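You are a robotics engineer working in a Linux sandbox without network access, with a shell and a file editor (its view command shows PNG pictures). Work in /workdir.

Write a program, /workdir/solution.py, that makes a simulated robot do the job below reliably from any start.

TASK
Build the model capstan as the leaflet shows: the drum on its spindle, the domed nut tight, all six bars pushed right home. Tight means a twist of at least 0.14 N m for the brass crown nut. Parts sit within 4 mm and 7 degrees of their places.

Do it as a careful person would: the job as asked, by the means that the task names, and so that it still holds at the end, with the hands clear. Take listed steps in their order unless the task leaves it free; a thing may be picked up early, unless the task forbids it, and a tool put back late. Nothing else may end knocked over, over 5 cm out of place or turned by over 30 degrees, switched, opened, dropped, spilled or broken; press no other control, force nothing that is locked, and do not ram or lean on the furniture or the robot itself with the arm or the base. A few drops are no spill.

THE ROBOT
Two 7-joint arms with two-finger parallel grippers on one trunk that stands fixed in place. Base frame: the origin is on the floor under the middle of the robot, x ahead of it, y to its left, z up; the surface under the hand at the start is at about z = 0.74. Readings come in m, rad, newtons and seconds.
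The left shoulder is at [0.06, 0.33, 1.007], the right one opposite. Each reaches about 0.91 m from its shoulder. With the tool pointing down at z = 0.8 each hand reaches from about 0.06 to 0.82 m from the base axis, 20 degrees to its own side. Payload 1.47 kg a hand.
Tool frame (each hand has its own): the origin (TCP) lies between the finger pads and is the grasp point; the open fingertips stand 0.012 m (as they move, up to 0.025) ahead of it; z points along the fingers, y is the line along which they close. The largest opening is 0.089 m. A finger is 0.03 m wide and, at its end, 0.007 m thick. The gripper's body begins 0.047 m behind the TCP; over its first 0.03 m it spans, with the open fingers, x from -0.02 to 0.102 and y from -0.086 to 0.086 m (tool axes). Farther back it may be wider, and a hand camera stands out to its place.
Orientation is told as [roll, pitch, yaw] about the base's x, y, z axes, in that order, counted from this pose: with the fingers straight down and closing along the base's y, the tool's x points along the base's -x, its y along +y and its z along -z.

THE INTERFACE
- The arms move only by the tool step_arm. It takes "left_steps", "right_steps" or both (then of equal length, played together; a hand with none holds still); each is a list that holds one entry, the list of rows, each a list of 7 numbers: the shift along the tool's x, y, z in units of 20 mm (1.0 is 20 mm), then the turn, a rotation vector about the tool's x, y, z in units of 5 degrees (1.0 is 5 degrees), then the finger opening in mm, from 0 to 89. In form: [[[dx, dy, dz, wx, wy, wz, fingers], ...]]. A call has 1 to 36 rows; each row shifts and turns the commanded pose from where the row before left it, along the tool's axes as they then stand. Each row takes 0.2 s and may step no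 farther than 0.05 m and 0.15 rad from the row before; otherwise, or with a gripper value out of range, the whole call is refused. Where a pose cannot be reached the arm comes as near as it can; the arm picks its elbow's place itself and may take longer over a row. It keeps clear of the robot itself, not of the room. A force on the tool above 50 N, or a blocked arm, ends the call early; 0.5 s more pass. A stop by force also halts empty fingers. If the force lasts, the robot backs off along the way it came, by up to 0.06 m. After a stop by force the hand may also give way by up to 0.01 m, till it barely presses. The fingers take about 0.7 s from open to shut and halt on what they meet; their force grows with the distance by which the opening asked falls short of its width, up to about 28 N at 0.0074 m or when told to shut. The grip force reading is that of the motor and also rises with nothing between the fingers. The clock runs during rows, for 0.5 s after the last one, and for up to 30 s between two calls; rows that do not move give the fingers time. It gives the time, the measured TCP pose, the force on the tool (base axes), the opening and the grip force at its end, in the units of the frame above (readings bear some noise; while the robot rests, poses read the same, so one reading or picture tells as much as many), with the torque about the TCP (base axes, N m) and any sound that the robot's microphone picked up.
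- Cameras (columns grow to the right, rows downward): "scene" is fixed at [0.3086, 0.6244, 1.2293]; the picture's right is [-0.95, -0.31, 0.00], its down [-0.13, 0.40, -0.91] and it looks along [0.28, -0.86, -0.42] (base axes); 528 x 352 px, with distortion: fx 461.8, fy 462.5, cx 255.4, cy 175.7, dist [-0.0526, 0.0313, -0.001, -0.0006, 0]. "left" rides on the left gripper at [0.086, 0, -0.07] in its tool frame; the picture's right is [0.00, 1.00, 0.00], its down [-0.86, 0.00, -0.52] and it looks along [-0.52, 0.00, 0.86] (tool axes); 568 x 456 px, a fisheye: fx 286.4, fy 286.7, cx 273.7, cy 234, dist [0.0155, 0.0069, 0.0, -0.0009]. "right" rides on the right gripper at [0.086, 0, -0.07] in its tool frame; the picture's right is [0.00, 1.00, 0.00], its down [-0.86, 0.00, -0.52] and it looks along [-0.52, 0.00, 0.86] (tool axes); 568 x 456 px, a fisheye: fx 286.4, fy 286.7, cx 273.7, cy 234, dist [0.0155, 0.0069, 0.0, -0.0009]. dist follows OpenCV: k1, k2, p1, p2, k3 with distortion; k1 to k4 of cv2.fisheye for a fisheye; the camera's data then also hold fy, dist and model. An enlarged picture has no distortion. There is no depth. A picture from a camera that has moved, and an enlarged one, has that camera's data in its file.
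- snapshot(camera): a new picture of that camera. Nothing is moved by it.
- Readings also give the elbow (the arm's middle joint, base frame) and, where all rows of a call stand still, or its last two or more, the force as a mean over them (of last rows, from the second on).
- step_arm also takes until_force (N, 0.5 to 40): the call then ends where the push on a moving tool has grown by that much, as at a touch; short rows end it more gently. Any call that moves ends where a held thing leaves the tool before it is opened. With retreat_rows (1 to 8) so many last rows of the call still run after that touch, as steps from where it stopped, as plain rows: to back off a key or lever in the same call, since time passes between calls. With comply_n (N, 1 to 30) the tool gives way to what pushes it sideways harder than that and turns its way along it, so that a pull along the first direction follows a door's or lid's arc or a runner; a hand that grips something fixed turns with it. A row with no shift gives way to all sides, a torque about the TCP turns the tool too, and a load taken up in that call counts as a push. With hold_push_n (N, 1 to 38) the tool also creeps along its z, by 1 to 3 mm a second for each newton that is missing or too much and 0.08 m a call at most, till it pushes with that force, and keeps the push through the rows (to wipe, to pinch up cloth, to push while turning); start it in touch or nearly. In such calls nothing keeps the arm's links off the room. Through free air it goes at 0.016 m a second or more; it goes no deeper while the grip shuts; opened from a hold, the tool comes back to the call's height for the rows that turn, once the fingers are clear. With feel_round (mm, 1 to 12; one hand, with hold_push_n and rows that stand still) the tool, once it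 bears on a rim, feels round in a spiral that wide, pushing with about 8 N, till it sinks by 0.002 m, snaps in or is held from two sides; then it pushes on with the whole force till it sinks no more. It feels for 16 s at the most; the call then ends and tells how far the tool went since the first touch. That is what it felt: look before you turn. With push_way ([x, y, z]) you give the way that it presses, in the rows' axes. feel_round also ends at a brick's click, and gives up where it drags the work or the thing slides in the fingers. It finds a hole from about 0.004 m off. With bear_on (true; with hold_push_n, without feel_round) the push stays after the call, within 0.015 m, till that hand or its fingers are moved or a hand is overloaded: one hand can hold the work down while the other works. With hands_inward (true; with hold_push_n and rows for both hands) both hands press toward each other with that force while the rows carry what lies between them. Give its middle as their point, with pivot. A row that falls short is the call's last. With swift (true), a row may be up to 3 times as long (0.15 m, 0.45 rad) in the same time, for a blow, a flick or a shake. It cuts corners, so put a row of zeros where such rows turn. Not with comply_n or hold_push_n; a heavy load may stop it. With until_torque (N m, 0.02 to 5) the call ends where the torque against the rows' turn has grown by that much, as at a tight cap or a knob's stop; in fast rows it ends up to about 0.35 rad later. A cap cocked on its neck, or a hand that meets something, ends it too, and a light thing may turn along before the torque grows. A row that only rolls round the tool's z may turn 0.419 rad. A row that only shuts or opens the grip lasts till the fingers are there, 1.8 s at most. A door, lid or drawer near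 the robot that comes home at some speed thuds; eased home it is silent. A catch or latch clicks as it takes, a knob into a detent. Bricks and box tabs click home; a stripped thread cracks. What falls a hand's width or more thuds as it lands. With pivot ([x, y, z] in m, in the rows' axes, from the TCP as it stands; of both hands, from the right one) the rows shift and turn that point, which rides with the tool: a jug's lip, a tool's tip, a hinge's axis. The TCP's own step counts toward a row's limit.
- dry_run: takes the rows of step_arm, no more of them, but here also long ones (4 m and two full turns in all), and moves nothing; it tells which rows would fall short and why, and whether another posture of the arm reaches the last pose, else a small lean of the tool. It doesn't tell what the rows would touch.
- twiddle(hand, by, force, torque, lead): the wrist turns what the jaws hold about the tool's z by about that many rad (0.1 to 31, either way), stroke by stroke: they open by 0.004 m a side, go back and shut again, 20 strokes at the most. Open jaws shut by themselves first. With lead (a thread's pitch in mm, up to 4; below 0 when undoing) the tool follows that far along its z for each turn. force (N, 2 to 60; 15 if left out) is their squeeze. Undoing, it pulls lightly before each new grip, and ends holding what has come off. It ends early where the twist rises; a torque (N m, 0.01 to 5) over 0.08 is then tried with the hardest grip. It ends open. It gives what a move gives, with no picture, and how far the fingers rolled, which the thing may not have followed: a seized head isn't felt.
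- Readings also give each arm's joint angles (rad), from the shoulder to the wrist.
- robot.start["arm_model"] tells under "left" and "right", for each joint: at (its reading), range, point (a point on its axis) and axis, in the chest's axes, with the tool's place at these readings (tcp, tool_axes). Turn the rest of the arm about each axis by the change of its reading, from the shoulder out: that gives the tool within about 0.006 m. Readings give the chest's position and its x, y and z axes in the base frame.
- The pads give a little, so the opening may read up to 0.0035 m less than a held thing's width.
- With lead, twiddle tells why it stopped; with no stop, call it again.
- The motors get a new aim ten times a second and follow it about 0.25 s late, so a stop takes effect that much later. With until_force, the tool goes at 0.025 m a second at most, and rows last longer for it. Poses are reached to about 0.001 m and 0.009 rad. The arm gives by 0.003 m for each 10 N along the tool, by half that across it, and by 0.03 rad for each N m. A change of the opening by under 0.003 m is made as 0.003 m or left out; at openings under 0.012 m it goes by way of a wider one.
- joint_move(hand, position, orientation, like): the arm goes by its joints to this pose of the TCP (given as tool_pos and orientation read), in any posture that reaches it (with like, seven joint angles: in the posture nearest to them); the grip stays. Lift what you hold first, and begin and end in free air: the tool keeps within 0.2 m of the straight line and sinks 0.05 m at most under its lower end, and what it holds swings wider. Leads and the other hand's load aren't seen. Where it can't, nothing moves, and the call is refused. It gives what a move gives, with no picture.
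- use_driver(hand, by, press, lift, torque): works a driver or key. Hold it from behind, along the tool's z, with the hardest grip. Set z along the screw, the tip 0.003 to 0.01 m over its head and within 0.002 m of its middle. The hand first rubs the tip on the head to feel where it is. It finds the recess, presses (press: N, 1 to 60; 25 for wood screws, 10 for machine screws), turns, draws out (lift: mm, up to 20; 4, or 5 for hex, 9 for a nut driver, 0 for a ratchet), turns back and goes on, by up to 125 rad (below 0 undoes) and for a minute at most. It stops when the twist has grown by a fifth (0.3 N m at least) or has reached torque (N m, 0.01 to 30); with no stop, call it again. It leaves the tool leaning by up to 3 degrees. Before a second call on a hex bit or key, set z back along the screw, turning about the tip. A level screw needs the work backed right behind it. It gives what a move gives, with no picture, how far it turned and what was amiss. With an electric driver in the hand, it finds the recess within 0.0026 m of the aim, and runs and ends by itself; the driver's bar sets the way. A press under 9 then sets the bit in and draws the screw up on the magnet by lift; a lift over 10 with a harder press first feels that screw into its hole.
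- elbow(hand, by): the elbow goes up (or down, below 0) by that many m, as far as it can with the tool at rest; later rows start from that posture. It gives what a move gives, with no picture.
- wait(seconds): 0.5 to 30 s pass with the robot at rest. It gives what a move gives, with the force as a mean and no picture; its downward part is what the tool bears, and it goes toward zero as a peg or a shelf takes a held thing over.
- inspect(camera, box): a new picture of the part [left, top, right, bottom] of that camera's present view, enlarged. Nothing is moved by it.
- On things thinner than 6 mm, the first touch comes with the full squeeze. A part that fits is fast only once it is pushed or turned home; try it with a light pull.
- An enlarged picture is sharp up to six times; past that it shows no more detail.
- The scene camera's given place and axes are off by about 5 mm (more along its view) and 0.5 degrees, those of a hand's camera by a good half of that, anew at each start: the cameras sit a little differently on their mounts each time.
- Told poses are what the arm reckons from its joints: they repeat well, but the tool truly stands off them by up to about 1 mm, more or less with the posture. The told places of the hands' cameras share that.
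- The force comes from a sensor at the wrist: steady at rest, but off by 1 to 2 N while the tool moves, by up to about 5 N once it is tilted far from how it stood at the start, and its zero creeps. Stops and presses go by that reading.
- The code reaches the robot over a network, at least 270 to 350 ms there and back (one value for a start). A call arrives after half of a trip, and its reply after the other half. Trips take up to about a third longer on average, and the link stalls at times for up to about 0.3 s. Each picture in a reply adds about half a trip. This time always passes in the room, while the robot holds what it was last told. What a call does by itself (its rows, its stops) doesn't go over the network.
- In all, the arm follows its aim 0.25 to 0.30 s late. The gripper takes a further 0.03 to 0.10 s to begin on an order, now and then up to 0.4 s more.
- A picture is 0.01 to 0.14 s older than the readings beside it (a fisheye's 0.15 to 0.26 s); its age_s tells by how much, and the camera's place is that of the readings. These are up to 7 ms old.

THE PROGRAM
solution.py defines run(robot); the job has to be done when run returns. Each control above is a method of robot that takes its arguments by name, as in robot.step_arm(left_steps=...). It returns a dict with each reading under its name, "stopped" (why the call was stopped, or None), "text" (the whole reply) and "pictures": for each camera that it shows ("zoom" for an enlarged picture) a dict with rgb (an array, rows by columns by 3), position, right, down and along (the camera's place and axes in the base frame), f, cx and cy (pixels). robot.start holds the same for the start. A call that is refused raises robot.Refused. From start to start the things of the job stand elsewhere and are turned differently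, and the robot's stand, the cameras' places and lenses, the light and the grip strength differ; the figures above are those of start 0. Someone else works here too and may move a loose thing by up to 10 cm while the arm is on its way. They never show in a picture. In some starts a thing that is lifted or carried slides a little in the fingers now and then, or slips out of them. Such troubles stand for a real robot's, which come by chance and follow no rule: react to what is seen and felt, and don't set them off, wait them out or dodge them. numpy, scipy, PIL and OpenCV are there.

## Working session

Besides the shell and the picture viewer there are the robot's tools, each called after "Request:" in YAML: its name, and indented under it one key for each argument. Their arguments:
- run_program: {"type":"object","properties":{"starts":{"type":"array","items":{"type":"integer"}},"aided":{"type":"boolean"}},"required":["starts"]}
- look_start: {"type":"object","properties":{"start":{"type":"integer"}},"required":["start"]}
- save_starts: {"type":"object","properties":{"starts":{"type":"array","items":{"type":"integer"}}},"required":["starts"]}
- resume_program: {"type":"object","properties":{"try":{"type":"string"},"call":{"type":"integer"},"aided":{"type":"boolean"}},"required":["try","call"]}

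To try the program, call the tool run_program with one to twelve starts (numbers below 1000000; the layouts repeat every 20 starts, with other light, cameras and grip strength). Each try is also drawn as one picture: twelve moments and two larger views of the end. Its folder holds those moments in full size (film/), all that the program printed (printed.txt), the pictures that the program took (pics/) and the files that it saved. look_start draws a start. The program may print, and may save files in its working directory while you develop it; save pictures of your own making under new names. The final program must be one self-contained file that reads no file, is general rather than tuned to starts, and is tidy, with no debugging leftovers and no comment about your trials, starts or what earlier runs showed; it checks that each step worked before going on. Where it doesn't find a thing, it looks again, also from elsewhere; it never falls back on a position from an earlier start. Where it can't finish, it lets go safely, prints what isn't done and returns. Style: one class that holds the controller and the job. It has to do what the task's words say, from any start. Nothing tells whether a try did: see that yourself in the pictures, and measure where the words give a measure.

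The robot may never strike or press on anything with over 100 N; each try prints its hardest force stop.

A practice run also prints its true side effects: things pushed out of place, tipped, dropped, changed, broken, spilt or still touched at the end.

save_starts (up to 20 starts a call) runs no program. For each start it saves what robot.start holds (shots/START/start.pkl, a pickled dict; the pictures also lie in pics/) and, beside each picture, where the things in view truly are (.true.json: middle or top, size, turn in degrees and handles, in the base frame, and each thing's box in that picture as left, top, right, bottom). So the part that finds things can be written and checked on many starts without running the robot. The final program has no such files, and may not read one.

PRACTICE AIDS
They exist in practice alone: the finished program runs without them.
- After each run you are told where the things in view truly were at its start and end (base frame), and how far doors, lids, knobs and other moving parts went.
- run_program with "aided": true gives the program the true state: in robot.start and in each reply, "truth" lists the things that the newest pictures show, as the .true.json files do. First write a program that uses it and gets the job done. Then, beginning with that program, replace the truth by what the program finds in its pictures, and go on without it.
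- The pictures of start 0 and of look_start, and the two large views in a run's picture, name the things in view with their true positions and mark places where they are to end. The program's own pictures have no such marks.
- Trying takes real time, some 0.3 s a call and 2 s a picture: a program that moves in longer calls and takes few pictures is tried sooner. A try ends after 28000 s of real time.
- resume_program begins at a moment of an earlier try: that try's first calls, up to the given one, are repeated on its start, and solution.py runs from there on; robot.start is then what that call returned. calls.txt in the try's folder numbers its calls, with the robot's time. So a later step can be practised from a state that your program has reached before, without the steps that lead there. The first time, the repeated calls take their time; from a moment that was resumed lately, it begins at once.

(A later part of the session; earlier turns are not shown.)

```bash
cd /workdir; ls; ls dev; wc -l dev/ctl.py; sed -n 1,380p dev/ctl.py
```

```text
dev
pics
runs
shots
solution.py
start0
a.png
aided.py
aidedlib.py
b.png
b1.py
b2.py
bundle.py
ctl.py
data.py
dims.py
ed.py
ev.sh
fin.py
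ld.py
lib.py
logs.py
mk.sh
mont.py
n1.py
n2.py
n3.py
off.py
probe.py
s1.py
s2.py
s3.py
s4.py
show.py
stats.py
summ.py
t1.py
t2.py
t3.py
t4.py
t5.py
t6.py
t7.py
t8.py
t9.py
track.py
vis.py
wrap.py
1065 dev/ctl.py
"""Builds the model capstan: drum on the spindle, crown nut tight, six bars pushed home.

The left hand mounts the drum; the right hand does the nut and the bars, and turns the drum by
each new bar to bring the next socket round. Parts are found by colour in the hand cameras' wide
pictures and then measured, on the table and in the fingers, by fitting their outlines to enlarged
pictures. A pose is a pair (position, axes) in the base frame; lengths are in m, angles in rad.
"""
import cv2
import numpy as np
from scipy.spatial.transform import Rotation

LEFT, RIGHT = "left", "right"
UP = np.array([0.0, 0.0, 1.0])
LEVEL = np.eye(3)
FINGERS_DOWN = np.diag([-1.0, 1.0, -1.0])
LIGHT, RED, YELLOW = np.eye(3)  # the channels of a view's colour maps
WOOD = YELLOW + 0.3 * LIGHT

SHOULDER = {LEFT: np.array([0.06, 0.33, 1.007]), RIGHT: np.array([0.06, -0.33, 1.007])}
ARM = 0.712  # from the shoulder to the wrist, nearly stretched
REACH = 0.703  # on the level, at the capstan's height, with the fingers straight down
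POSTURE = {LEFT: [0.6, 0, 0, 1.9, 0, 1.2, -2.3], RIGHT: [0, 0, 0, 1.8, 0, 1.3, 1.5]}
WOUND = 1.0  # the most that the upper arm may roll out of that posture
LOOKOUTS = {  # x, y and yaw of the hand for wide pictures
    LEFT: [(0.48, 0.06, 0.2), (0.58, 0.10, 1.0), (0.36, 0.16, 0.2), (0.50, -0.05, 0.3)],
    RIGHT: [(0.55, -0.32, 1.57), (0.45, -0.10, 1.57), (0.40, -0.25, 0.6), (0.62, -0.15, 1.9),
            (0.42, -0.42, 1.2)],
}
PARKING = {LEFT: (0.34, 0.36, 0.7), RIGHT: (0.55, -0.32, 1.57)}
LEAST_SWING = 0.35  # the least yaw of a hand from its arm's direction
WRIST = 0.24  # from the TCP back to the wrist
CLEAR = 0.90  # an empty hand at this height passes over everything on the table
HIGH = 1.0  # height of the hands at lookouts and when parked

TABLE = 0.74
DECK, DECK_HALF = TABLE + 0.025, 0.085
DISC_RADIUS = 0.0348
SEAT = TABLE + 0.029  # top of the black disc that the drum stands on
SPINDLE_TIP = TABLE + 0.116
DRUM_RADIUS, DRUM_HEIGHT = 0.0286, 0.076
SOCKET = SEAT + 0.0632  # height of the sockets' middles
SOCKET_MOUTH = 0.0277  # from the drum's axis
NUT_TIGHT = SEAT + DRUM_HEIGHT + 0.001  # underside of the nut when it is run down
NUT_TWIST = 0.22
BAR_HALF = 0.055
BAR_HOME = 0.066  # from the drum's axis to the middle of a bar that is right home
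BAR_WIDTH, NUT_WIDTH = 0.01, 0.026
DROOP = 0.052  # how far a bar sags in its socket
SIXTH = np.pi / 3
PIVOT = 0.02  # from the drum's axis to the point about which a bar sags and swings
CREPT, LOOSE = 0.002, 0.0035  # a bar this far out is pushed home once more, or for as long as it takes
ASKEW = 0.0014  # a bar this far aside is set straight

# How far a guessed pose may be off: three shifts and three turns, in the thing's own axes.
STANDING = (0.01, 0.01, 0.0003, 0, 0, 0)
STANDING_ROUGHLY = (0.01, 0.01, 0.005, 0, 0, 0)
IN_SOCKET = (0.005, 0.003, 0, 0, 0, 0.03)
LYING = (0.01, 0.01, 0.006, 0, 0.01, 0.1)
CAMERA_PLAY = (0.004, 0.004, 0.004, 0.002, 0.002, 0.002)

MAP_STEP = 0.002
MAP = np.stack(np.meshgrid(np.arange(0.16, 0.90, MAP_STEP), np.arange(-0.58, 0.40, MAP_STEP), [0.0],
                           indexing="ij"), -1)[:, :, 0]


def turn(vector):
    return Rotation.from_rotvec(vector).as_matrix()


def turn_between(first, second):
    """The rotation vector, in the first axes, that leads to the second axes."""
    return Rotation.from_matrix(first.T @ second).as_rotvec()


def tool_axes(yaw, pitch=0.0, roll=0.0):
    return Rotation.from_euler("xyz", [roll, pitch, yaw]).as_matrix() @ FINGERS_DOWN


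def heading(angle):
    return np.array([np.cos(angle), np.sin(angle), 0.0])


def bearing(vector):
    return np.arctan2(vector[1], vector[0])


def span(vector):
    return np.hypot(vector[0], vector[1])


def at(point, z):
    return np.array([point[0], point[1], z])


def wrap(angle, period=2 * np.pi):
    return (angle + period / 2) % period - period / 2


def among(angle, sockets):
    return any(abs(wrap(angle - other)) < SIXTH / 2 for other in sockets)


def ramp(value, low, high):
    return np.clip((value - low) / (high - low), 0, 1)


def ring(radius, z, angles):
    return np.column_stack([radius * np.cos(angles), radius * np.sin(angles), np.full(len(angles), z)])


def compose(outer, inner):
    return outer[0] + outer[1] @ inner[0], outer[1] @ inner[1]


def invert(pose):
    return -pose[1].T @ pose[0], pose[1].T


class CapstanBuilder:
    """The controller and the job. A step that goes wrong raises RuntimeError and is tried again."""

    def __init__(self, robot):
        self.robot = robot
        self.now = dict(robot.start)
        self.aim = {hand: self.pose(hand) for hand in SHOULDER}
        self.opening = {hand: 89.0 for hand in SHOULDER}
        self.mount_error = {hand: np.zeros(6) for hand in SHOULDER}
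        self.calibrated = set()
        self.lens = {hand: self.as_view(hand, robot.start["pictures"][hand]) for hand in SHOULDER}
        self.in_hand = {}  # the pose of what a hand holds, in its tool frame
        self.picked_at = {}
        self.hanging = {hand: 0.0 for hand in SHOULDER}  # how far a held thing hangs below the fingertips
        self.axis = None  # the middle of the disc's top
        self.planks = None  # the direction of the deck's seams, which the bars are lined up with
        self.nut_stopped = False
        self.pushed = []  # the angles of the bars that were pushed home since the drum last turned
        self.straightened = []  # and of those that were set straight since then

    # ---------------------------------------------------------------- pictures

    def as_view(self, hand, picture):
        """A picture as maps of log brightness, redness and yellowness, with its camera."""
        rgb = np.log(cv2.GaussianBlur(picture["rgb"].astype(np.float32), (0, 0), 0.7) + 8)
        view = {
            "maps": np.dstack([rgb.mean(2), rgb[..., 0] - rgb[..., 1], rgb[..., 1] - rgb[..., 2]]),
            "eye": np.array(picture["position"]),
            "axes": np.column_stack([picture[name] for name in ("right", "down", "along")]),
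            "focus": np.array([picture["f"], picture.get("fy", picture["f"])]),
            "middle": np.array([picture["cx"], picture["cy"]]),
            "fisheye": picture["dist"] if picture.get("model") == "fisheye" else None,
            "tool": self.pose(hand),
        }
        return self.remounted(view, self.mount_error[hand])

    @staticmethod
    def remounted(view, error):
        """The view with its camera shifted and turned on the hand by these six numbers."""
        axes = view["tool"][1]
        return {**view, "eye": view["eye"] + axes @ error[:3], "axes": turn(axes @ error[3:]) @ view["axes"]}

    @staticmethod
    def project(view, points):
        local = (points - view["eye"]) @ view["axes"]
        if view["fisheye"] is None:
            scale = 1 / np.maximum(local[..., 2], 1e-4)
        else:
            radius = np.hypot(local[..., 0], local[..., 1]) + 1e-12
            angle = np.arctan2(radius, local[..., 2])
            scale = angle * np.polyval([*view["fisheye"][::-1], 1], angle ** 2) / radius
        return view["middle"] + view["focus"] * local[..., :2] * scale[..., None]

    @staticmethod
    def within(view, pixels):
        return np.all((pixels > 3) & (pixels < np.array(view["maps"].shape[1::-1]) - 4), axis=-1)

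    @staticmethod
    def sample(maps, pixels):
        grid = pixels.astype(np.float32).reshape(len(pixels), -1, 2)
        values = cv2.remap(maps, grid, None, cv2.INTER_LINEAR, borderMode=cv2.BORDER_REPLICATE)
        return values.reshape(pixels.shape[:-1] + (3,))

    def look(self, hand):
        return self.as_view(hand, self.read(self.robot.snapshot(camera=hand))["pictures"][hand])

    def zoom(self, hand, outline, pose, margin=0.012):
        """An enlarged picture of the thing that is expected at this pose."""
        lens = self.lens[hand]
        place, axes = compose(compose(lens["tool"], invert(self.pose(hand))), pose)
        points = outline(axes.T @ (lens["eye"] - place))[0] @ axes.T + place
        pixels = self.project(lens, points[:, None] + margin * np.vstack([LEVEL, -LEVEL])).reshape(-1, 2)
        size = np.array(lens["maps"].shape[1::-1])
        side = int(np.clip(np.ptp(pixels, axis=0).max(), 95, size.min()))
        corner = np.clip((pixels.min(0) + pixels.max(0) - side) / 2, 0, size - side).astype(int)
        reply = self.robot.inspect(camera=hand, box=[*corner.tolist(), *(corner + side).tolist()])
        return self.as_view(hand, self.read(reply)["pictures"]["zoom"])

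    # ---------------------------------------------------------------- outlines
    # Given the eye's place in a part's own frame, an outline lists points on the part's visible
    # edges, a second point just along each edge, and the colour that is stronger on its left.

    @staticmethod
    def rim(eye, radius, z, colour, share=0.9):
        """The side of a circle round the z axis that faces the eye."""
        half = share * np.arccos(min(1.0, radius / max(span(eye), 1e-6)))
        angles = bearing(eye) + np.linspace(-half, half, 36)
        return np.array([ring(radius, z, angles), ring(radius, z, angles + 0.01), np.tile(colour, (36, 1))])

    @staticmethod
    def silhouette(eye, corners, colour, count):
        """The border of the convex body with these corners."""
        rays = corners - eye
        ahead = rays.mean(0) / np.linalg.norm(rays.mean(0))
        right = np.cross(ahead, LEVEL[np.argmin(np.abs(ahead))])
        flat = rays @ np.column_stack([right, np.cross(ahead, right)]) / (rays @ ahead)[:, None]
        order = cv2.convexHull((1000 * flat).astype(np.float32), clockwise=True, returnPoints=False).ravel()
        order = np.append(order, order[0])
        way = np.append(0, np.cumsum(np.linalg.norm(np.diff(flat[order], axis=0), axis=1)))
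        stops = (np.arange(count) + 0.5) / count
        points = [np.column_stack([np.interp(stops + step, way / way[-1], c) for c in corners[order].T])
                  for step in (0, 1e-4)]
        return np.array([*points, np.tile(colour, (count, 1))])

    def turned(self, eye, profile, colour, count=80):
        """The border of a convex body with this profile (radius, z) round the z axis."""
        angles = np.arange(48) * np.pi / 24
        return self.silhouette(eye, np.vstack([ring(*level, angles) for level in profile]), colour, count)

    def top_outline(self, eye):
        """The red top of the drum, which is all that shows from straight above."""
        return self.turned(eye, [(0.0289, 0.0731), (0.0253, DRUM_HEIGHT)], RED)

    def head_outline(self, eye):
        bands = [self.rim(eye, DRUM_RADIUS, z, side * YELLOW)
                 for z, side in ((0.0526, 1), (0.0580, -1), (0.0678, 1), (0.0728, -1))]
        top = self.top_outline(eye)
        return np.hstack([*bands, top[:, top[0, :, :2] @ eye[:2] < 0]])

    def drum_outline(self, eye):
        return np.hstack([self.head_outline(eye), self.rim(eye, 0.0268, 0, -LIGHT)])

    def capstan_outline(self, eye):
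        """The drum's head over the disc, as they stand when the drum is seated."""
        return np.hstack([self.head_outline(eye), self.rim(eye, DISC_RADIUS, DECK - SEAT, -LIGHT, 1.0)])

    def disc_outline(self, eye):
        return self.turned(eye, [(DISC_RADIUS, DECK - SEAT), (DISC_RADIUS, 0)], -LIGHT)

    def nut_outline(self, eye):
        dome = [(0.0131 * np.cos(a), 0.0084 + 0.0096 * np.sin(a)) for a in np.linspace(0, np.pi / 2, 10)]
        border = self.turned(eye, [(0.013, 0), *dome], YELLOW)
        border[2, border[0, :, 2] > 0.004] -= 0.5 * LIGHT
        return border

    def dome_outline(self, eye):
        """The nut on the spindle, where its knurl mirrors the drum and only the dome stands out."""
        border = self.nut_outline(eye)
        border[2] = YELLOW - RED
        return border[:, border[0, :, 2] > 0.004]

    def bar_outline(self, eye):
        signs = np.array([(x, y, z) for x in (-1, 1) for y in (-1, 1) for z in (-1, 1)])
        corners = np.vstack([signs * (BAR_HALF - 0.002, 0.005, 0.005), signs * (BAR_HALF, 0.0039, 0.0038)])
        border = self.silhouette(eye, corners, WOOD, 120)
        ends = border[:, np.abs(border[0, :, 0]) > BAR_HALF - 0.0021]
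        return np.hstack([border, ends, ends])

    def bar_end_outline(self, eye):
        """The outer end of a bar in the drum, which is seen against the table."""
        border = self.bar_outline(eye)
        return border[:, border[0, :, 0] < -0.02]

    # ---------------------------------------------------------------- fitting

    def lay(self, view, outline, pose):
        """The outline's points that fall in the picture, with pixel, normal and colour."""
        place, axes = pose
        points, onward, colours = outline(axes.T @ (view["eye"] - place))
        pixels = self.project(view, points @ axes.T + place)
        along = self.project(view, onward @ axes.T + place) - pixels
        normals = along[:, ::-1] * (1, -1) / (np.linalg.norm(along, axis=1)[:, None] + 1e-12)
        seen = self.within(view, pixels)
        return points[seen], pixels[seen], normals[seen], colours[seen]

    def best_shift(self, view, pixels, normals, colours, reach):
        """The shift of a whole outline, within so many pixels, that meets the most edges."""
        step = max(2.0, reach / 14)
        maps = cv2.GaussianBlur(view["maps"], (0, 0), 0.6 * step)
        steps = np.arange(-int(reach / step), int(reach / step) + 1) * step
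        shifts = np.stack(np.meshgrid(steps, steps), -1).reshape(-1, 2)
        left, right = [self.sample(maps, (pixels + side * step * normals)[:, None] + shifts) for side in (1, -1)]
        score = np.clip(np.einsum("nsc,nc->ns", left - right, colours), -0.1, 0.4).mean(0)
        return shifts[np.argmax(score - 0.02 * (shifts ** 2).sum(1) / reach ** 2)]

    def nearest_edges(self, view, pixels, normals, colours, reach):
        """For each point, the distance along its normal to the likeliest edge, and that edge's weight."""
        steps = np.arange(-reach - 4.0, reach + 5)
        lines = pixels[:, None] + steps[:, None] * normals[:, None]
        sideways = (normals[:, ::-1] * (2, -2))[:, None]
        values = sum(self.sample(view["maps"], lines + side * sideways) for side in (-1, 0, 1)) / 3
        kernel = np.array([[-0.15, -0.4, -0.45, 0, 0.45, 0.4, 0.15]])
        slope = cv2.filter2D(np.einsum("nsc,nc->ns", values, colours), -1, kernel)[:, 3:-3]
        before, here, after, steps = slope[:, :-2], slope[:, 1:-1], slope[:, 2:], steps[4:-4]
        peaks = (here >= before) & (here > after) & (here > 0.05)
        best = np.arange(len(pixels)), np.argmax(peaks * np.abs(here) ** 0.5 * 0.5 ** (steps / reach) ** 2, 1)
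        fine = 0.5 * (before - after)[best] / np.minimum((before - 2 * here + after)[best], -1e-6)
        return steps[best[1]] + np.clip(fine, -0.5, 0.5), peaks[best] * ramp(here[best], 0, 0.2)

    def fit(self, views, outline, pose, spread, search=0.012, mount_spread=(0,) * 6):
        """Fits an outline to pictures, from a guessed pose that may be off by about spread.

        spread holds three shifts and three turns in the part's axes; mount_spread frees the camera's
        place on the hand too. Returns the pose, the share of the outline that lies on edges, and the
        camera's correction.
        """
        spread = np.array([*spread, *mount_spread], float)
        free = np.diag(spread)[spread > 0]

        def state(guess):
            change = guess @ free
            return compose(pose, (change[:3], turn(change[3:6]))), [self.remounted(v, change[6:]) for v in views]

        def misses(guess, marks):
            (place, axes), moved = state(guess)
            return np.concatenate([((self.project(view, points @ axes.T + place) - edges) * normals).sum(1)
                                   for view, (points, edges, normals) in zip(moved, marks)])

        guess, unit = np.zeros(len(free)), np.eye(len(free))
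        for reach in (None, 10, 6, 4, 3):
            trial, moved = state(guess)
            marks, weights = [], []
            for view in moved:
                points, pixels, normals, colours = self.lay(view, outline, trial)
                if len(points) < 20:
                    return pose, 0.0, np.zeros(6)
                if reach:
                    offsets, weight = self.nearest_edges(view, pixels, normals, colours, reach)
                else:
                    wide = search * view["focus"][0] / np.linalg.norm(trial[0] - view["eye"])
                    offsets = normals @ self.best_shift(view, pixels, normals, colours, wide)
                    weight = np.full(len(points), 0.01)
                marks.append((points, pixels + offsets[:, None] * normals, normals))
                weights.append(weight)
            weights, miss = np.concatenate(weights), misses(guess, marks)
            slopes = np.column_stack([(misses(guess + 1e-3 * e, marks) - miss) / 1e-3 for e in unit])
            step = np.zeros(len(free))
            for scale in (reach or 1e4) / np.arange(1, 5):
                trust = slopes.T * weights / (1 + ((miss + slopes @ step) / scale) ** 2) ** 2 / 4
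                step = np.linalg.solve(trust @ slopes + unit, -trust @ miss - guess)
            guess = guess + step
        share = np.mean(weights * (np.abs(miss + slopes @ step) < 2))
        return state(guess)[0], share, (guess @ free)[6:]

    def socket_angle(self, view, axis):
        """The direction of the drum's sockets, modulo a sixth of a turn, and how plainly they show."""
        angles = bearing(view["eye"] - axis) + np.radians(np.arange(-70, 70, 0.25))
        wall = np.array([ring(SOCKET_MOUTH, SOCKET + z, angles) for z in np.linspace(-0.003, 0.003, 7)])
        light = self.sample(view["maps"], self.project(view, wall + at(axis, 0)))[..., 0].mean(0)
        rise = np.convolve(light, np.repeat([1, 0, -1], [8, 3, 8]) / 8, "same")
        rise[:10] = rise[-10:] = 0
        half = int(np.degrees(np.arcsin(0.0055 / SOCKET_MOUTH)) * 4)
        edges = np.clip(np.roll(rise, -half), 0, 0.8) ** 0.5 * np.clip(-np.roll(rise, half), 0, 0.8) ** 0.5
        edges[:half] = edges[-half:] = 0
        score = np.bincount(np.arange(len(angles)) % 240, edges)
        score = np.convolve(np.tile(score, 3), np.ones(5) / 5, "same")[240:480]
        return angles[np.argmax(score)], score.max()

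    # ---------------------------------------------------------------- finding

    def from_above(self, view, z):
        """A wide picture redrawn on the level z of the map, in colours relative to the table's."""
        pixels = self.project(view, MAP + z * UP)
        rays = (MAP + z * UP - view["eye"]) @ view["tool"][1]
        seen = self.within(view, pixels) & (rays[..., 2] > -0.45 * rays[..., 0])
        colours = self.sample(view["maps"], pixels)
        shown = colours[::4, ::4][seen[::4, ::4]]
        table = np.median(shown[shown[:, 0] >= np.median(shown[:, 0])], axis=0)
        return np.moveaxis((colours - table) * seen[..., None], -1, 0).astype(np.float32)

    @staticmethod
    def ring_mean(image, inner, outer):
```

```bash
cd /workdir; sed -n 380,740p dev/ctl.py
```

```text
    def ring_mean(image, inner, outer):
        steps = np.arange(-int(outer / MAP_STEP), int(outer / MAP_STEP) + 1) * MAP_STEP
        radius = np.hypot(*np.meshgrid(steps, steps))
        kernel = ((radius >= inner) & (radius <= outer)).astype(np.float32)
        return cv2.filter2D(image, -1, kernel / kernel.sum(), borderType=cv2.BORDER_CONSTANT)

    @staticmethod
    def peaks(score, least, apart, most):
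        """The map cells where a score peaks, best first."""
        score, cells = score.copy(), []
        while score.max() > least and len(cells) < most:
            cells.append(np.unravel_index(np.argmax(score), score.shape))
            score[np.linalg.norm(MAP - MAP[cells[-1]], axis=-1) < apart] = least
        return cells

    def spot_base(self, view):
        """Places where a wooden deck surrounds something that is not wood."""
        light, red, yellow = self.from_above(view, SEAT)
        wood = ramp(yellow, 0.1, 0.22) * ramp(red, 0.5, 0.35) * ramp(light, -0.9, -0.6)
        score = (self.ring_mean(wood, 0.042, 0.08) - self.ring_mean(wood, 0, 0.03)
                 - 0.5 * self.ring_mean(wood, 0.12, 0.135))
        return [(at(MAP[cell], SEAT), LEVEL) for cell in self.peaks(score, 0.3, 0.06, 2)]

    def spot_drum(self, view, foot=TABLE):
        """Places of a round red top at the height of the standing drum's."""
        red = ramp(self.from_above(view, foot + DRUM_HEIGHT)[1], 0.3, 0.5)
        score = self.ring_mean(red, 0, 0.026) - self.ring_mean(red, 0.033, 0.042)
        return [(at(MAP[cell], foot), LEVEL) for cell in self.peaks(score, 0.3, 0.04, 3)]

    def spot_nut(self, view):
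        """Places of small round brass things."""
        _, red, yellow = self.from_above(view, TABLE + 0.009)
        brass = ramp(yellow - red, 0.15, 0.4) * ramp(yellow, 0.35, 0.6)
        score = self.ring_mean(brass, 0, 0.011) - self.ring_mean(brass, 0.019, 0.026)
        return [(at(MAP[cell], TABLE), LEVEL) for cell in self.peaks(score, 0.25, 0.025, 5)]

    def spot_bars(self, view):
        """Poses of pale wooden strips of a bar's length and width."""
        z = TABLE + 0.017
        light, _, yellow = self.from_above(view, z)
        wood = np.clip(yellow, -0.05, 0.4) + 0.3 * np.clip(light, -0.6, 0.3)
        side = int(np.hypot(*wood.shape))
        best, yaw = np.zeros_like(wood), np.zeros_like(wood)
        for degrees in range(0, 180, 5):
            warp = cv2.getRotationMatrix2D((wood.shape[1] / 2, wood.shape[0] / 2), degrees, 1)
            warp[:, 2] += (side - np.array(wood.shape[::-1])) / 2
            piece = cv2.blur(cv2.warpAffine(wood, warp, (side, side)), (13, 3))
            ridge = piece - np.maximum(np.roll(piece, 6, 0), np.roll(piece, -6, 0))
            parts = [np.roll(ridge, shift, 1) for shift in (-20, -7, 7, 20)]
            beyond = np.maximum(np.roll(ridge, 35, 1), np.roll(ridge, -35, 1)).clip(0)
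            score = (np.mean(parts, 0) + np.min(parts, 0) - beyond) / 2
            score = cv2.warpAffine(score, warp, wood.shape[::-1], flags=cv2.INTER_LINEAR | cv2.WARP_INVERSE_MAP)
            yaw[score > best] = np.radians(90 - degrees)
            best = np.maximum(best, score)
        return [(at(MAP[cell], z), turn(yaw[cell] * UP)) for cell in self.peaks(best, 0.1, 0.03, 10)]

    def shine(self, view, nut):
        """How much the brightest spot on a nut outshines the rest: the crown nut is the polished one."""
        steps = np.linspace(-0.007, 0.007, 15)
        patch = np.stack([*np.meshgrid(steps, steps), np.full((15, 15), 0.011)], -1)
        light = self.sample(view["maps"], self.project(view, nut[0] + patch))[..., 0]
        return np.percentile(light, 99) - np.median(light)

    def has_ends(self, view, bar):
        """Whether a strip is seen to end where a bar does: the bar rest's rails are as wide, but run on."""
        lengths = np.outer((-1, 1), BAR_HALF + np.linspace(0.008, 0.02, 5)).ravel()
        beyond = np.array([[(x, y, 0) for x in lengths] for y in (-0.012, 0, 0.012)])
        pixels = self.project(view, bar[0] + beyond @ bar[1].T)
        left, middle, right = self.sample(view["maps"], pixels) @ WOOD
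        ridge = np.median((middle - (left + right) / 2).reshape(2, -1), axis=1)
        return self.within(view, pixels).all() and ridge.max() < 0.07

    def find_base(self, hand, view):
        for guess in self.spot_base(view):
            close = self.zoom(hand, self.capstan_outline, guess, 0.025)
            for outline in (self.capstan_outline, self.disc_outline):
                pose, share, _ = self.fit([close], outline, guess, STANDING_ROUGHLY, 0.025)
                if share > 0.55:
                    return at(pose[0], SEAT), LEVEL
        return None

    def find_drum(self, hand, view):
        for guess in self.spot_drum(view):
            close = self.zoom(hand, self.drum_outline, guess, 0.02)
            pose, share, _ = self.fit([close], self.drum_outline, guess, STANDING_ROUGHLY, 0.02)
            if share > 0.45:
                return at(pose[0], TABLE), LEVEL
        return None

    def find_nut(self, hand, view):
        for guess in sorted(self.spot_nut(view), key=lambda nut: -self.shine(view, nut))[:3]:
            close = self.zoom(hand, self.nut_outline, guess)
            pose, share, _ = self.fit([close], self.nut_outline, guess, STANDING_ROUGHLY)
            if share > 0.6 and self.shine(close, pose) > 0.55:
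                return at(pose[0], TABLE), LEVEL
        return None

    def find_bar(self, hand, view):
        best, least = None, 0.83
        for guess in self.spot_bars(view):
            ray = guess[0] - view["eye"]
            if span(view["eye"] + ray * (SOCKET - view["eye"][2]) / ray[2] - self.axis) > BAR_HOME + 0.03:
                pose, share, _ = self.fit([view], self.bar_outline, guess, LYING)
                if share > least and TABLE < pose[0][2] < DECK + 0.012 and self.has_ends(view, pose):
                    best, least = pose, share
        return best

    def find(self, hand, name, finder):
        """Looks for a thing from where the hand is, then from one lookout after another."""
        for lookout in [None, *LOOKOUTS[hand]]:
            if lookout:
                self.travel(hand, (at(lookout, HIGH), tool_axes(lookout[2])))
            pose = finder(hand, self.look(hand))
            if pose is not None:
                return pose
        raise RuntimeError(f"the {name} is not in sight")

    def calibrate(self, hand, outline, pose):
        """Learns how the camera sits on the hand by looking at the drum from three sides."""
        if hand in self.calibrated:
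            return pose
        views = []
        for swing in (0.6, 1.4, 2.2):
            self.travel(hand, (pose[0] + 0.135 * UP, tool_axes(self.outward(hand, pose[0]) + swing)))
            views.append(self.zoom(hand, outline, pose, 0.02))
        pose, share, error = self.fit(views, outline, pose, (0.01, 0.01, 0, 0, 0, 0), 0.02, CAMERA_PLAY)
        if share < 0.6:
            raise RuntimeError("the drum is not where it was seen")
        self.mount_error[hand] = error
        self.calibrated.add(hand)
        return pose

    def sight_base(self, hand, outline, station):
        """Measures the base from the pose station(), following it if it has been moved."""
        for _ in range(5):
            self.travel(hand, station())
            if self.unwind(hand):
                self.travel(hand, station())
            view = self.zoom(hand, outline, (self.axis, LEVEL))
            (place, _), share, _ = self.fit([view], outline, (self.axis, LEVEL), STANDING)
            if share < 0.45 or hand not in self.calibrated:
                (place, _), share, _ = self.fit([view], outline, (self.axis, LEVEL), STANDING_ROUGHLY)
            if share < 0.45:
                self.axis = self.find(hand, "base", self.find_base)[0]
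                continue
            self.axis, moved = at(place, SEAT), span(place - self.axis)
            if moved < 0.008:
                return view
        raise RuntimeError("the base cannot be made out")

    def sight_held(self, hand, outline, spread, least):
        """Measures how a thing now sits in the fingers."""
        guess = self.held(hand)
        view = self.zoom(hand, outline, guess, 0.01)
        pose, share, _ = self.fit([view], outline, guess, spread)
        for tilt in (0.12, -0.12, 0.25, -0.25):
            if share < least + 0.15 and spread[4]:
                tilted = self.fit([view], outline, (guess[0], guess[1] @ turn([0, tilt, 0])), spread)
                pose, share = max((pose, share), tilted[:2], key=lambda result: result[1])
        if share < least:
            raise RuntimeError("it is not clear how the part sits in the fingers")
        self.in_hand[hand] = compose(invert(self.pose(hand)), pose)

    def plank_angle(self, view):
        """The direction of the seams in the deck."""
        steps = np.arange(-0.075, 0.075, 0.0005)
        patch = np.stack([*np.meshgrid(steps, steps), np.full((len(steps),) * 2, DECK - SEAT)], -1)
        light = self.sample(view["maps"], self.project(view, self.axis + patch))[..., 0]
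        slope = cv2.Sobel(light, -1, 1, 0) + 1j * cv2.Sobel(light, -1, 0, 1)
        radius = np.hypot(patch[..., 0], patch[..., 1])
        slope = slope[(radius > 0.05) & (radius < 0.075)]
        return np.angle(np.sum(slope ** 2 / (np.abs(slope) ** 2 + 0.3))) / 2 + np.pi / 2

    def survey_bars(self):
        """Looks down on the capstan. Lists each filled socket's angle, and how far out and aside its bar sits."""
        def station():
            yaw = self.outward(RIGHT, self.axis) + 1.65
            return at(self.axis + 0.06 * heading(yaw), 0.96), tool_axes(yaw, 0.3)

        self.sight_base(RIGHT, self.top_outline, station)
        view = self.zoom(RIGHT, lambda eye: self.turned(eye, [(0.125, SOCKET - SEAT)], RED), (self.axis, LEVEL))
        angles = np.radians(np.arange(0, 360, 0.5))
        spokes = np.array([ring(radius, SOCKET, angles) for radius in np.linspace(0.095, 0.115, 8)])
        wood = (self.sample(view["maps"], self.project(view, at(self.axis, 0) + spokes)) @ WOOD).mean(0)
        ridge = np.clip(wood - np.maximum(np.roll(wood, 11), np.roll(wood, -11)), 0, 0.3)
        score = sum(np.roll(ridge, shift) for shift in range(-4, 5)).reshape(6, -1).sum(0)
        seen = []
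        for angle in angles[np.argmax(score)] + SIXTH * np.arange(6):
            guess = self.bar_pose(angle, BAR_HOME, DROOP)
            (place, axes), share, _ = self.fit([view], self.bar_end_outline, guess, IN_SOCKET, 0.008)
            if share > 0.48 and abs(axes[:, 1] @ (place - self.axis)) < 0.004:
                seen.append((angle, place, share, bearing(self.axis - place - (BAR_HOME - PIVOT) * axes[:, 0])))
        if not seen or self.planks is None:
            self.planks = self.plank_angle(view)
        drum = np.angle(sum(share ** 4 * np.exp(6j * root) for _, _, share, root in seen)) / 6
        bars = []
        for angle, place, share, _ in seen:
            angle += wrap(drum - angle, SIXTH)
            inward, aside, _ = compose(invert(self.bar_pose(angle, BAR_HOME)), (place, LEVEL))[0]
            bars.append((angle, -inward if share > 0.85 else min(-inward, LOOSE), aside))
        return bars

    # ---------------------------------------------------------------- motion

    def read(self, reply):
        self.now.update(reply)
        return reply

    def pose(self, hand):
        roll, pitch, yaw = self.now[hand + "_orientation"]
        return np.array(self.now[hand + "_tool_pos"]), tool_axes(yaw, pitch, roll)

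    def off_by(self, hand, pose):
        """How far the hand is from a pose, with a turn counted at a finger's length."""
        place, axes = self.pose(hand)
        return max(np.linalg.norm(place - pose[0]), 0.06 * np.linalg.norm(turn_between(axes, pose[1])))

    @staticmethod
    def outward(hand, point):
        return bearing(point - SHOULDER[hand])

    def reachable(self, hand, pose):
        """A pose of the hand, brought toward the shoulder if the arm is too short for it."""
        wrist = pose[0] - WRIST * pose[1][:, 2] - SHOULDER[hand]
        beyond = span(wrist) - np.sqrt(ARM ** 2 - wrist[2] ** 2)
        return pose[0] - max(0, beyond) * heading(bearing(wrist)), pose[1]

    def swing(self, hand, pose):
        """The hand's yaw from the arm's own direction. The wrist cannot pass through zero."""
        return (bearing(-pose[1][:, 0]) - self.outward(hand, pose[0])) % (2 * np.pi)

    def follow(self, hand, poses, **feel):
        """Steps through poses. Returns why a feeling move stopped, or None if it ran to its end."""
        for first in range(0, len(poses), 36):
            rows = []
            for pose in poses[first:first + 36]:
                shift, spin = compose(invert(self.aim[hand]), pose)
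                rows.append([*(shift / 0.02).tolist(), *(np.degrees(turn_between(LEVEL, spin)) / 5).tolist(),
                             float(self.opening[hand])])
                self.aim[hand] = pose
            reply = self.read(self.robot.step_arm(**{hand + "_steps": [rows]}, **feel))
            astray = self.off_by(hand, self.aim[hand]) > 0.004
            if reply["stopped"] or astray or "hold_push_n" in feel:
                self.aim[hand] = self.pose(hand)
            if hand in self.in_hand and self.now[hand + "_width"] < 0.004:
                del self.in_hand[hand]
                raise RuntimeError("the part slipped out of the fingers")
            if feel and (reply["stopped"] or "hold_push_n" in feel):
                return reply["stopped"]
            if reply["stopped"] or astray:
                raise RuntimeError(reply["stopped"] or f"the {hand} hand did not get where it was sent")
        return None

    @staticmethod
    def line(start, end, step, eased=True):
        spin = turn_between(start[1], end[1])
        count = int(max(np.linalg.norm(end[0] - start[0]) / step, np.linalg.norm(spin) / 0.09)) + 1
        shares = np.arange(1, count + 1) / count
        if eased:
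            shares = (1 - np.cos(np.pi * shares)) / 2
        return [(start[0] + share * (end[0] - start[0]), start[1] @ turn(share * spin)) for share in shares]

    def go(self, hand, *way, step=0.012):
        way = [self.aim[hand], *way]
        self.follow(hand, [pose for leg in zip(way, way[1:]) for pose in self.line(*leg, step)] + way[-1:])

    def settle(self, hand, pose):
        """Goes to a pose in free air and takes out what the arm is still off."""
        self.go(hand, pose)
        for _ in range(3):
            if self.off_by(hand, pose) > 0.00035:
                self.aim[hand] = self.pose(hand)
                self.go(hand, pose)

    def touch(self, hand, pose, force, step=0.004):
        """Moves toward a pose till something pushes back. Returns whether it did."""
        return bool(self.follow(hand, self.line(self.aim[hand], pose, step, eased=False), until_force=force))

    def travel(self, hand, pose):
        """Goes up, across on the robot's side of the table, away from the leaflets, and down."""
        start = self.aim[hand]
        clear = CLEAR + self.hanging[hand] * (hand in self.in_hand)
        ends = [at(end[0], max(end[0][2], clear)) for end in (start, pose)]
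        near, far = sorted(ends, key=lambda end: end[0])
        corner = (near + far) / 2
        if span(far - near) > 0.12:
            corner = np.array([near[0], far[1], max(near[2], far[2])])
        before, after = [self.swing(hand, end) + self.outward(hand, end[0]) for end in (start, pose)]
        way = [(ends[0], start[1]), (corner, turn((after - before) / 2 * UP) @ start[1]), (ends[1], pose[1]), pose]
        self.go(hand, *[self.reachable(hand, stop) for stop in way], step=0.018 if hand in self.in_hand else 0.028)

    def fingers(self, hand, opening):
        self.opening[hand] = opening
        self.follow(hand, [self.aim[hand]] * 3)
        return self.now[hand + "_width"]

    def park(self, hand):
        self.aim[hand] = self.pose(hand)
        self.travel(hand, (at(PARKING[hand], HIGH), tool_axes(PARKING[hand][2])))

    def take_posture(self, hand):
        """Brings an arm to its first lookout with the wrist wound the way that the job needs."""
        x, y, yaw = LOOKOUTS[hand][0]
        self.read(self.robot.joint_move(hand=hand, position=[x, y, HIGH], orientation=[0.0, 0.0, yaw],
                                        like=POSTURE[hand]))
        self.aim[hand] = self.pose(hand)
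        return self.off_by(hand, (at((x, y), HIGH), tool_axes(yaw))) < 0.01

    def unwind(self, hand):
        """Takes the first posture again if the shoulder has wound round, which shifts the hand off its told pose."""
        if abs(self.now[hand + "_joint angles"][2]) < WOUND:
            return False
        self.travel(hand, (at(LOOKOUTS[hand][0], HIGH), tool_axes(LOOKOUTS[hand][0][2])))
        return self.take_posture(hand)

    # ---------------------------------------------------------------- handling

    def held(self, hand):
        return compose(self.pose(hand), self.in_hand[hand])

    def holding_at(self, hand, pose):
        """The pose of the hand that puts what it holds at this pose."""
        return compose(pose, invert(self.in_hand[hand]))

    def leaned(self, hand, place, axes):
        """A pose of the hand, with the wrist leaned toward the shoulder as far as reach demands."""
        beyond = span(place - WRIST * axes[:, 2] - SHOULDER[hand]) - REACH
        sideways = heading(self.outward(hand, place) - np.pi / 2)
        return place, turn(np.arcsin(np.clip(beyond / WRIST, 0, 0.7)) * sideways) @ axes

    def room(self, pose, opening):
        """How far the fingers and the gripper's body would be from the base and from loose things."""
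        half = opening / 2000
        fingers = [(x, side * (half + out), z) for x in (-0.015, 0.015) for side in (-1, 1)
                   for out, z in ((0, 0.025), (0.008, 0.025), (0.015, 0), (0.035, -0.02), (0.042, -0.047))]
        body = [(x, y, -0.047) for x in (-0.02, 0.02, 0.06, 0.105) for y in (-0.05, 0, 0.05)]
        points = pose[0] + np.array(fingers + body) @ pose[1].T
        out = np.linalg.norm((points - self.axis)[:, :2], axis=1)
        gaps = [np.maximum(out - 1.3 * DECK_HALF, points[:, 2] - DECK),
                np.maximum(out - DRUM_RADIUS, points[:, 2] - SPINDLE_TIP)]
        return np.min(gaps)

    def roomiest(self, grasps, opening):
        """The first of these poses that leaves the hand room, or else the one that leaves the most."""
        return max(grasps, key=lambda pose: min(self.room(pose, opening), 0.015))

    def drum_grasp(self, drum):
        """The hand leans back by as much as it will need to reach over the spindle."""
        place = drum[0] + (DRUM_HEIGHT - 0.01) * UP
        lean = np.clip((span(self.axis - SHOULDER[LEFT]) - 0.63) / 0.2, 0.5, 0.85)
        yaws = self.outward(LEFT, place) + np.arange(0.55, 2.5, 0.2)
        return self.roomiest([self.leaned(LEFT, place, tool_axes(yaw, -lean)) for yaw in yaws], 89)

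    def nut_grasp(self, nut):
        place = nut[0] + 0.0275 * UP
        yaws = self.outward(RIGHT, place) + np.array([1.2, 1.6, 0.8, 2.0, 2.4, 0.45, 2.8, 3.2])
        return self.roomiest([self.leaned(RIGHT, place, tool_axes(yaw)) for yaw in yaws], 45)

    def bar_grasp(self, bar):
        yaw = self.outward(RIGHT, bar[0]) + LEAST_SWING
        place, axes = self.leaned(RIGHT, bar[0], tool_axes(yaw + (bearing(bar[1][:, 0]) - yaw) % np.pi))
```

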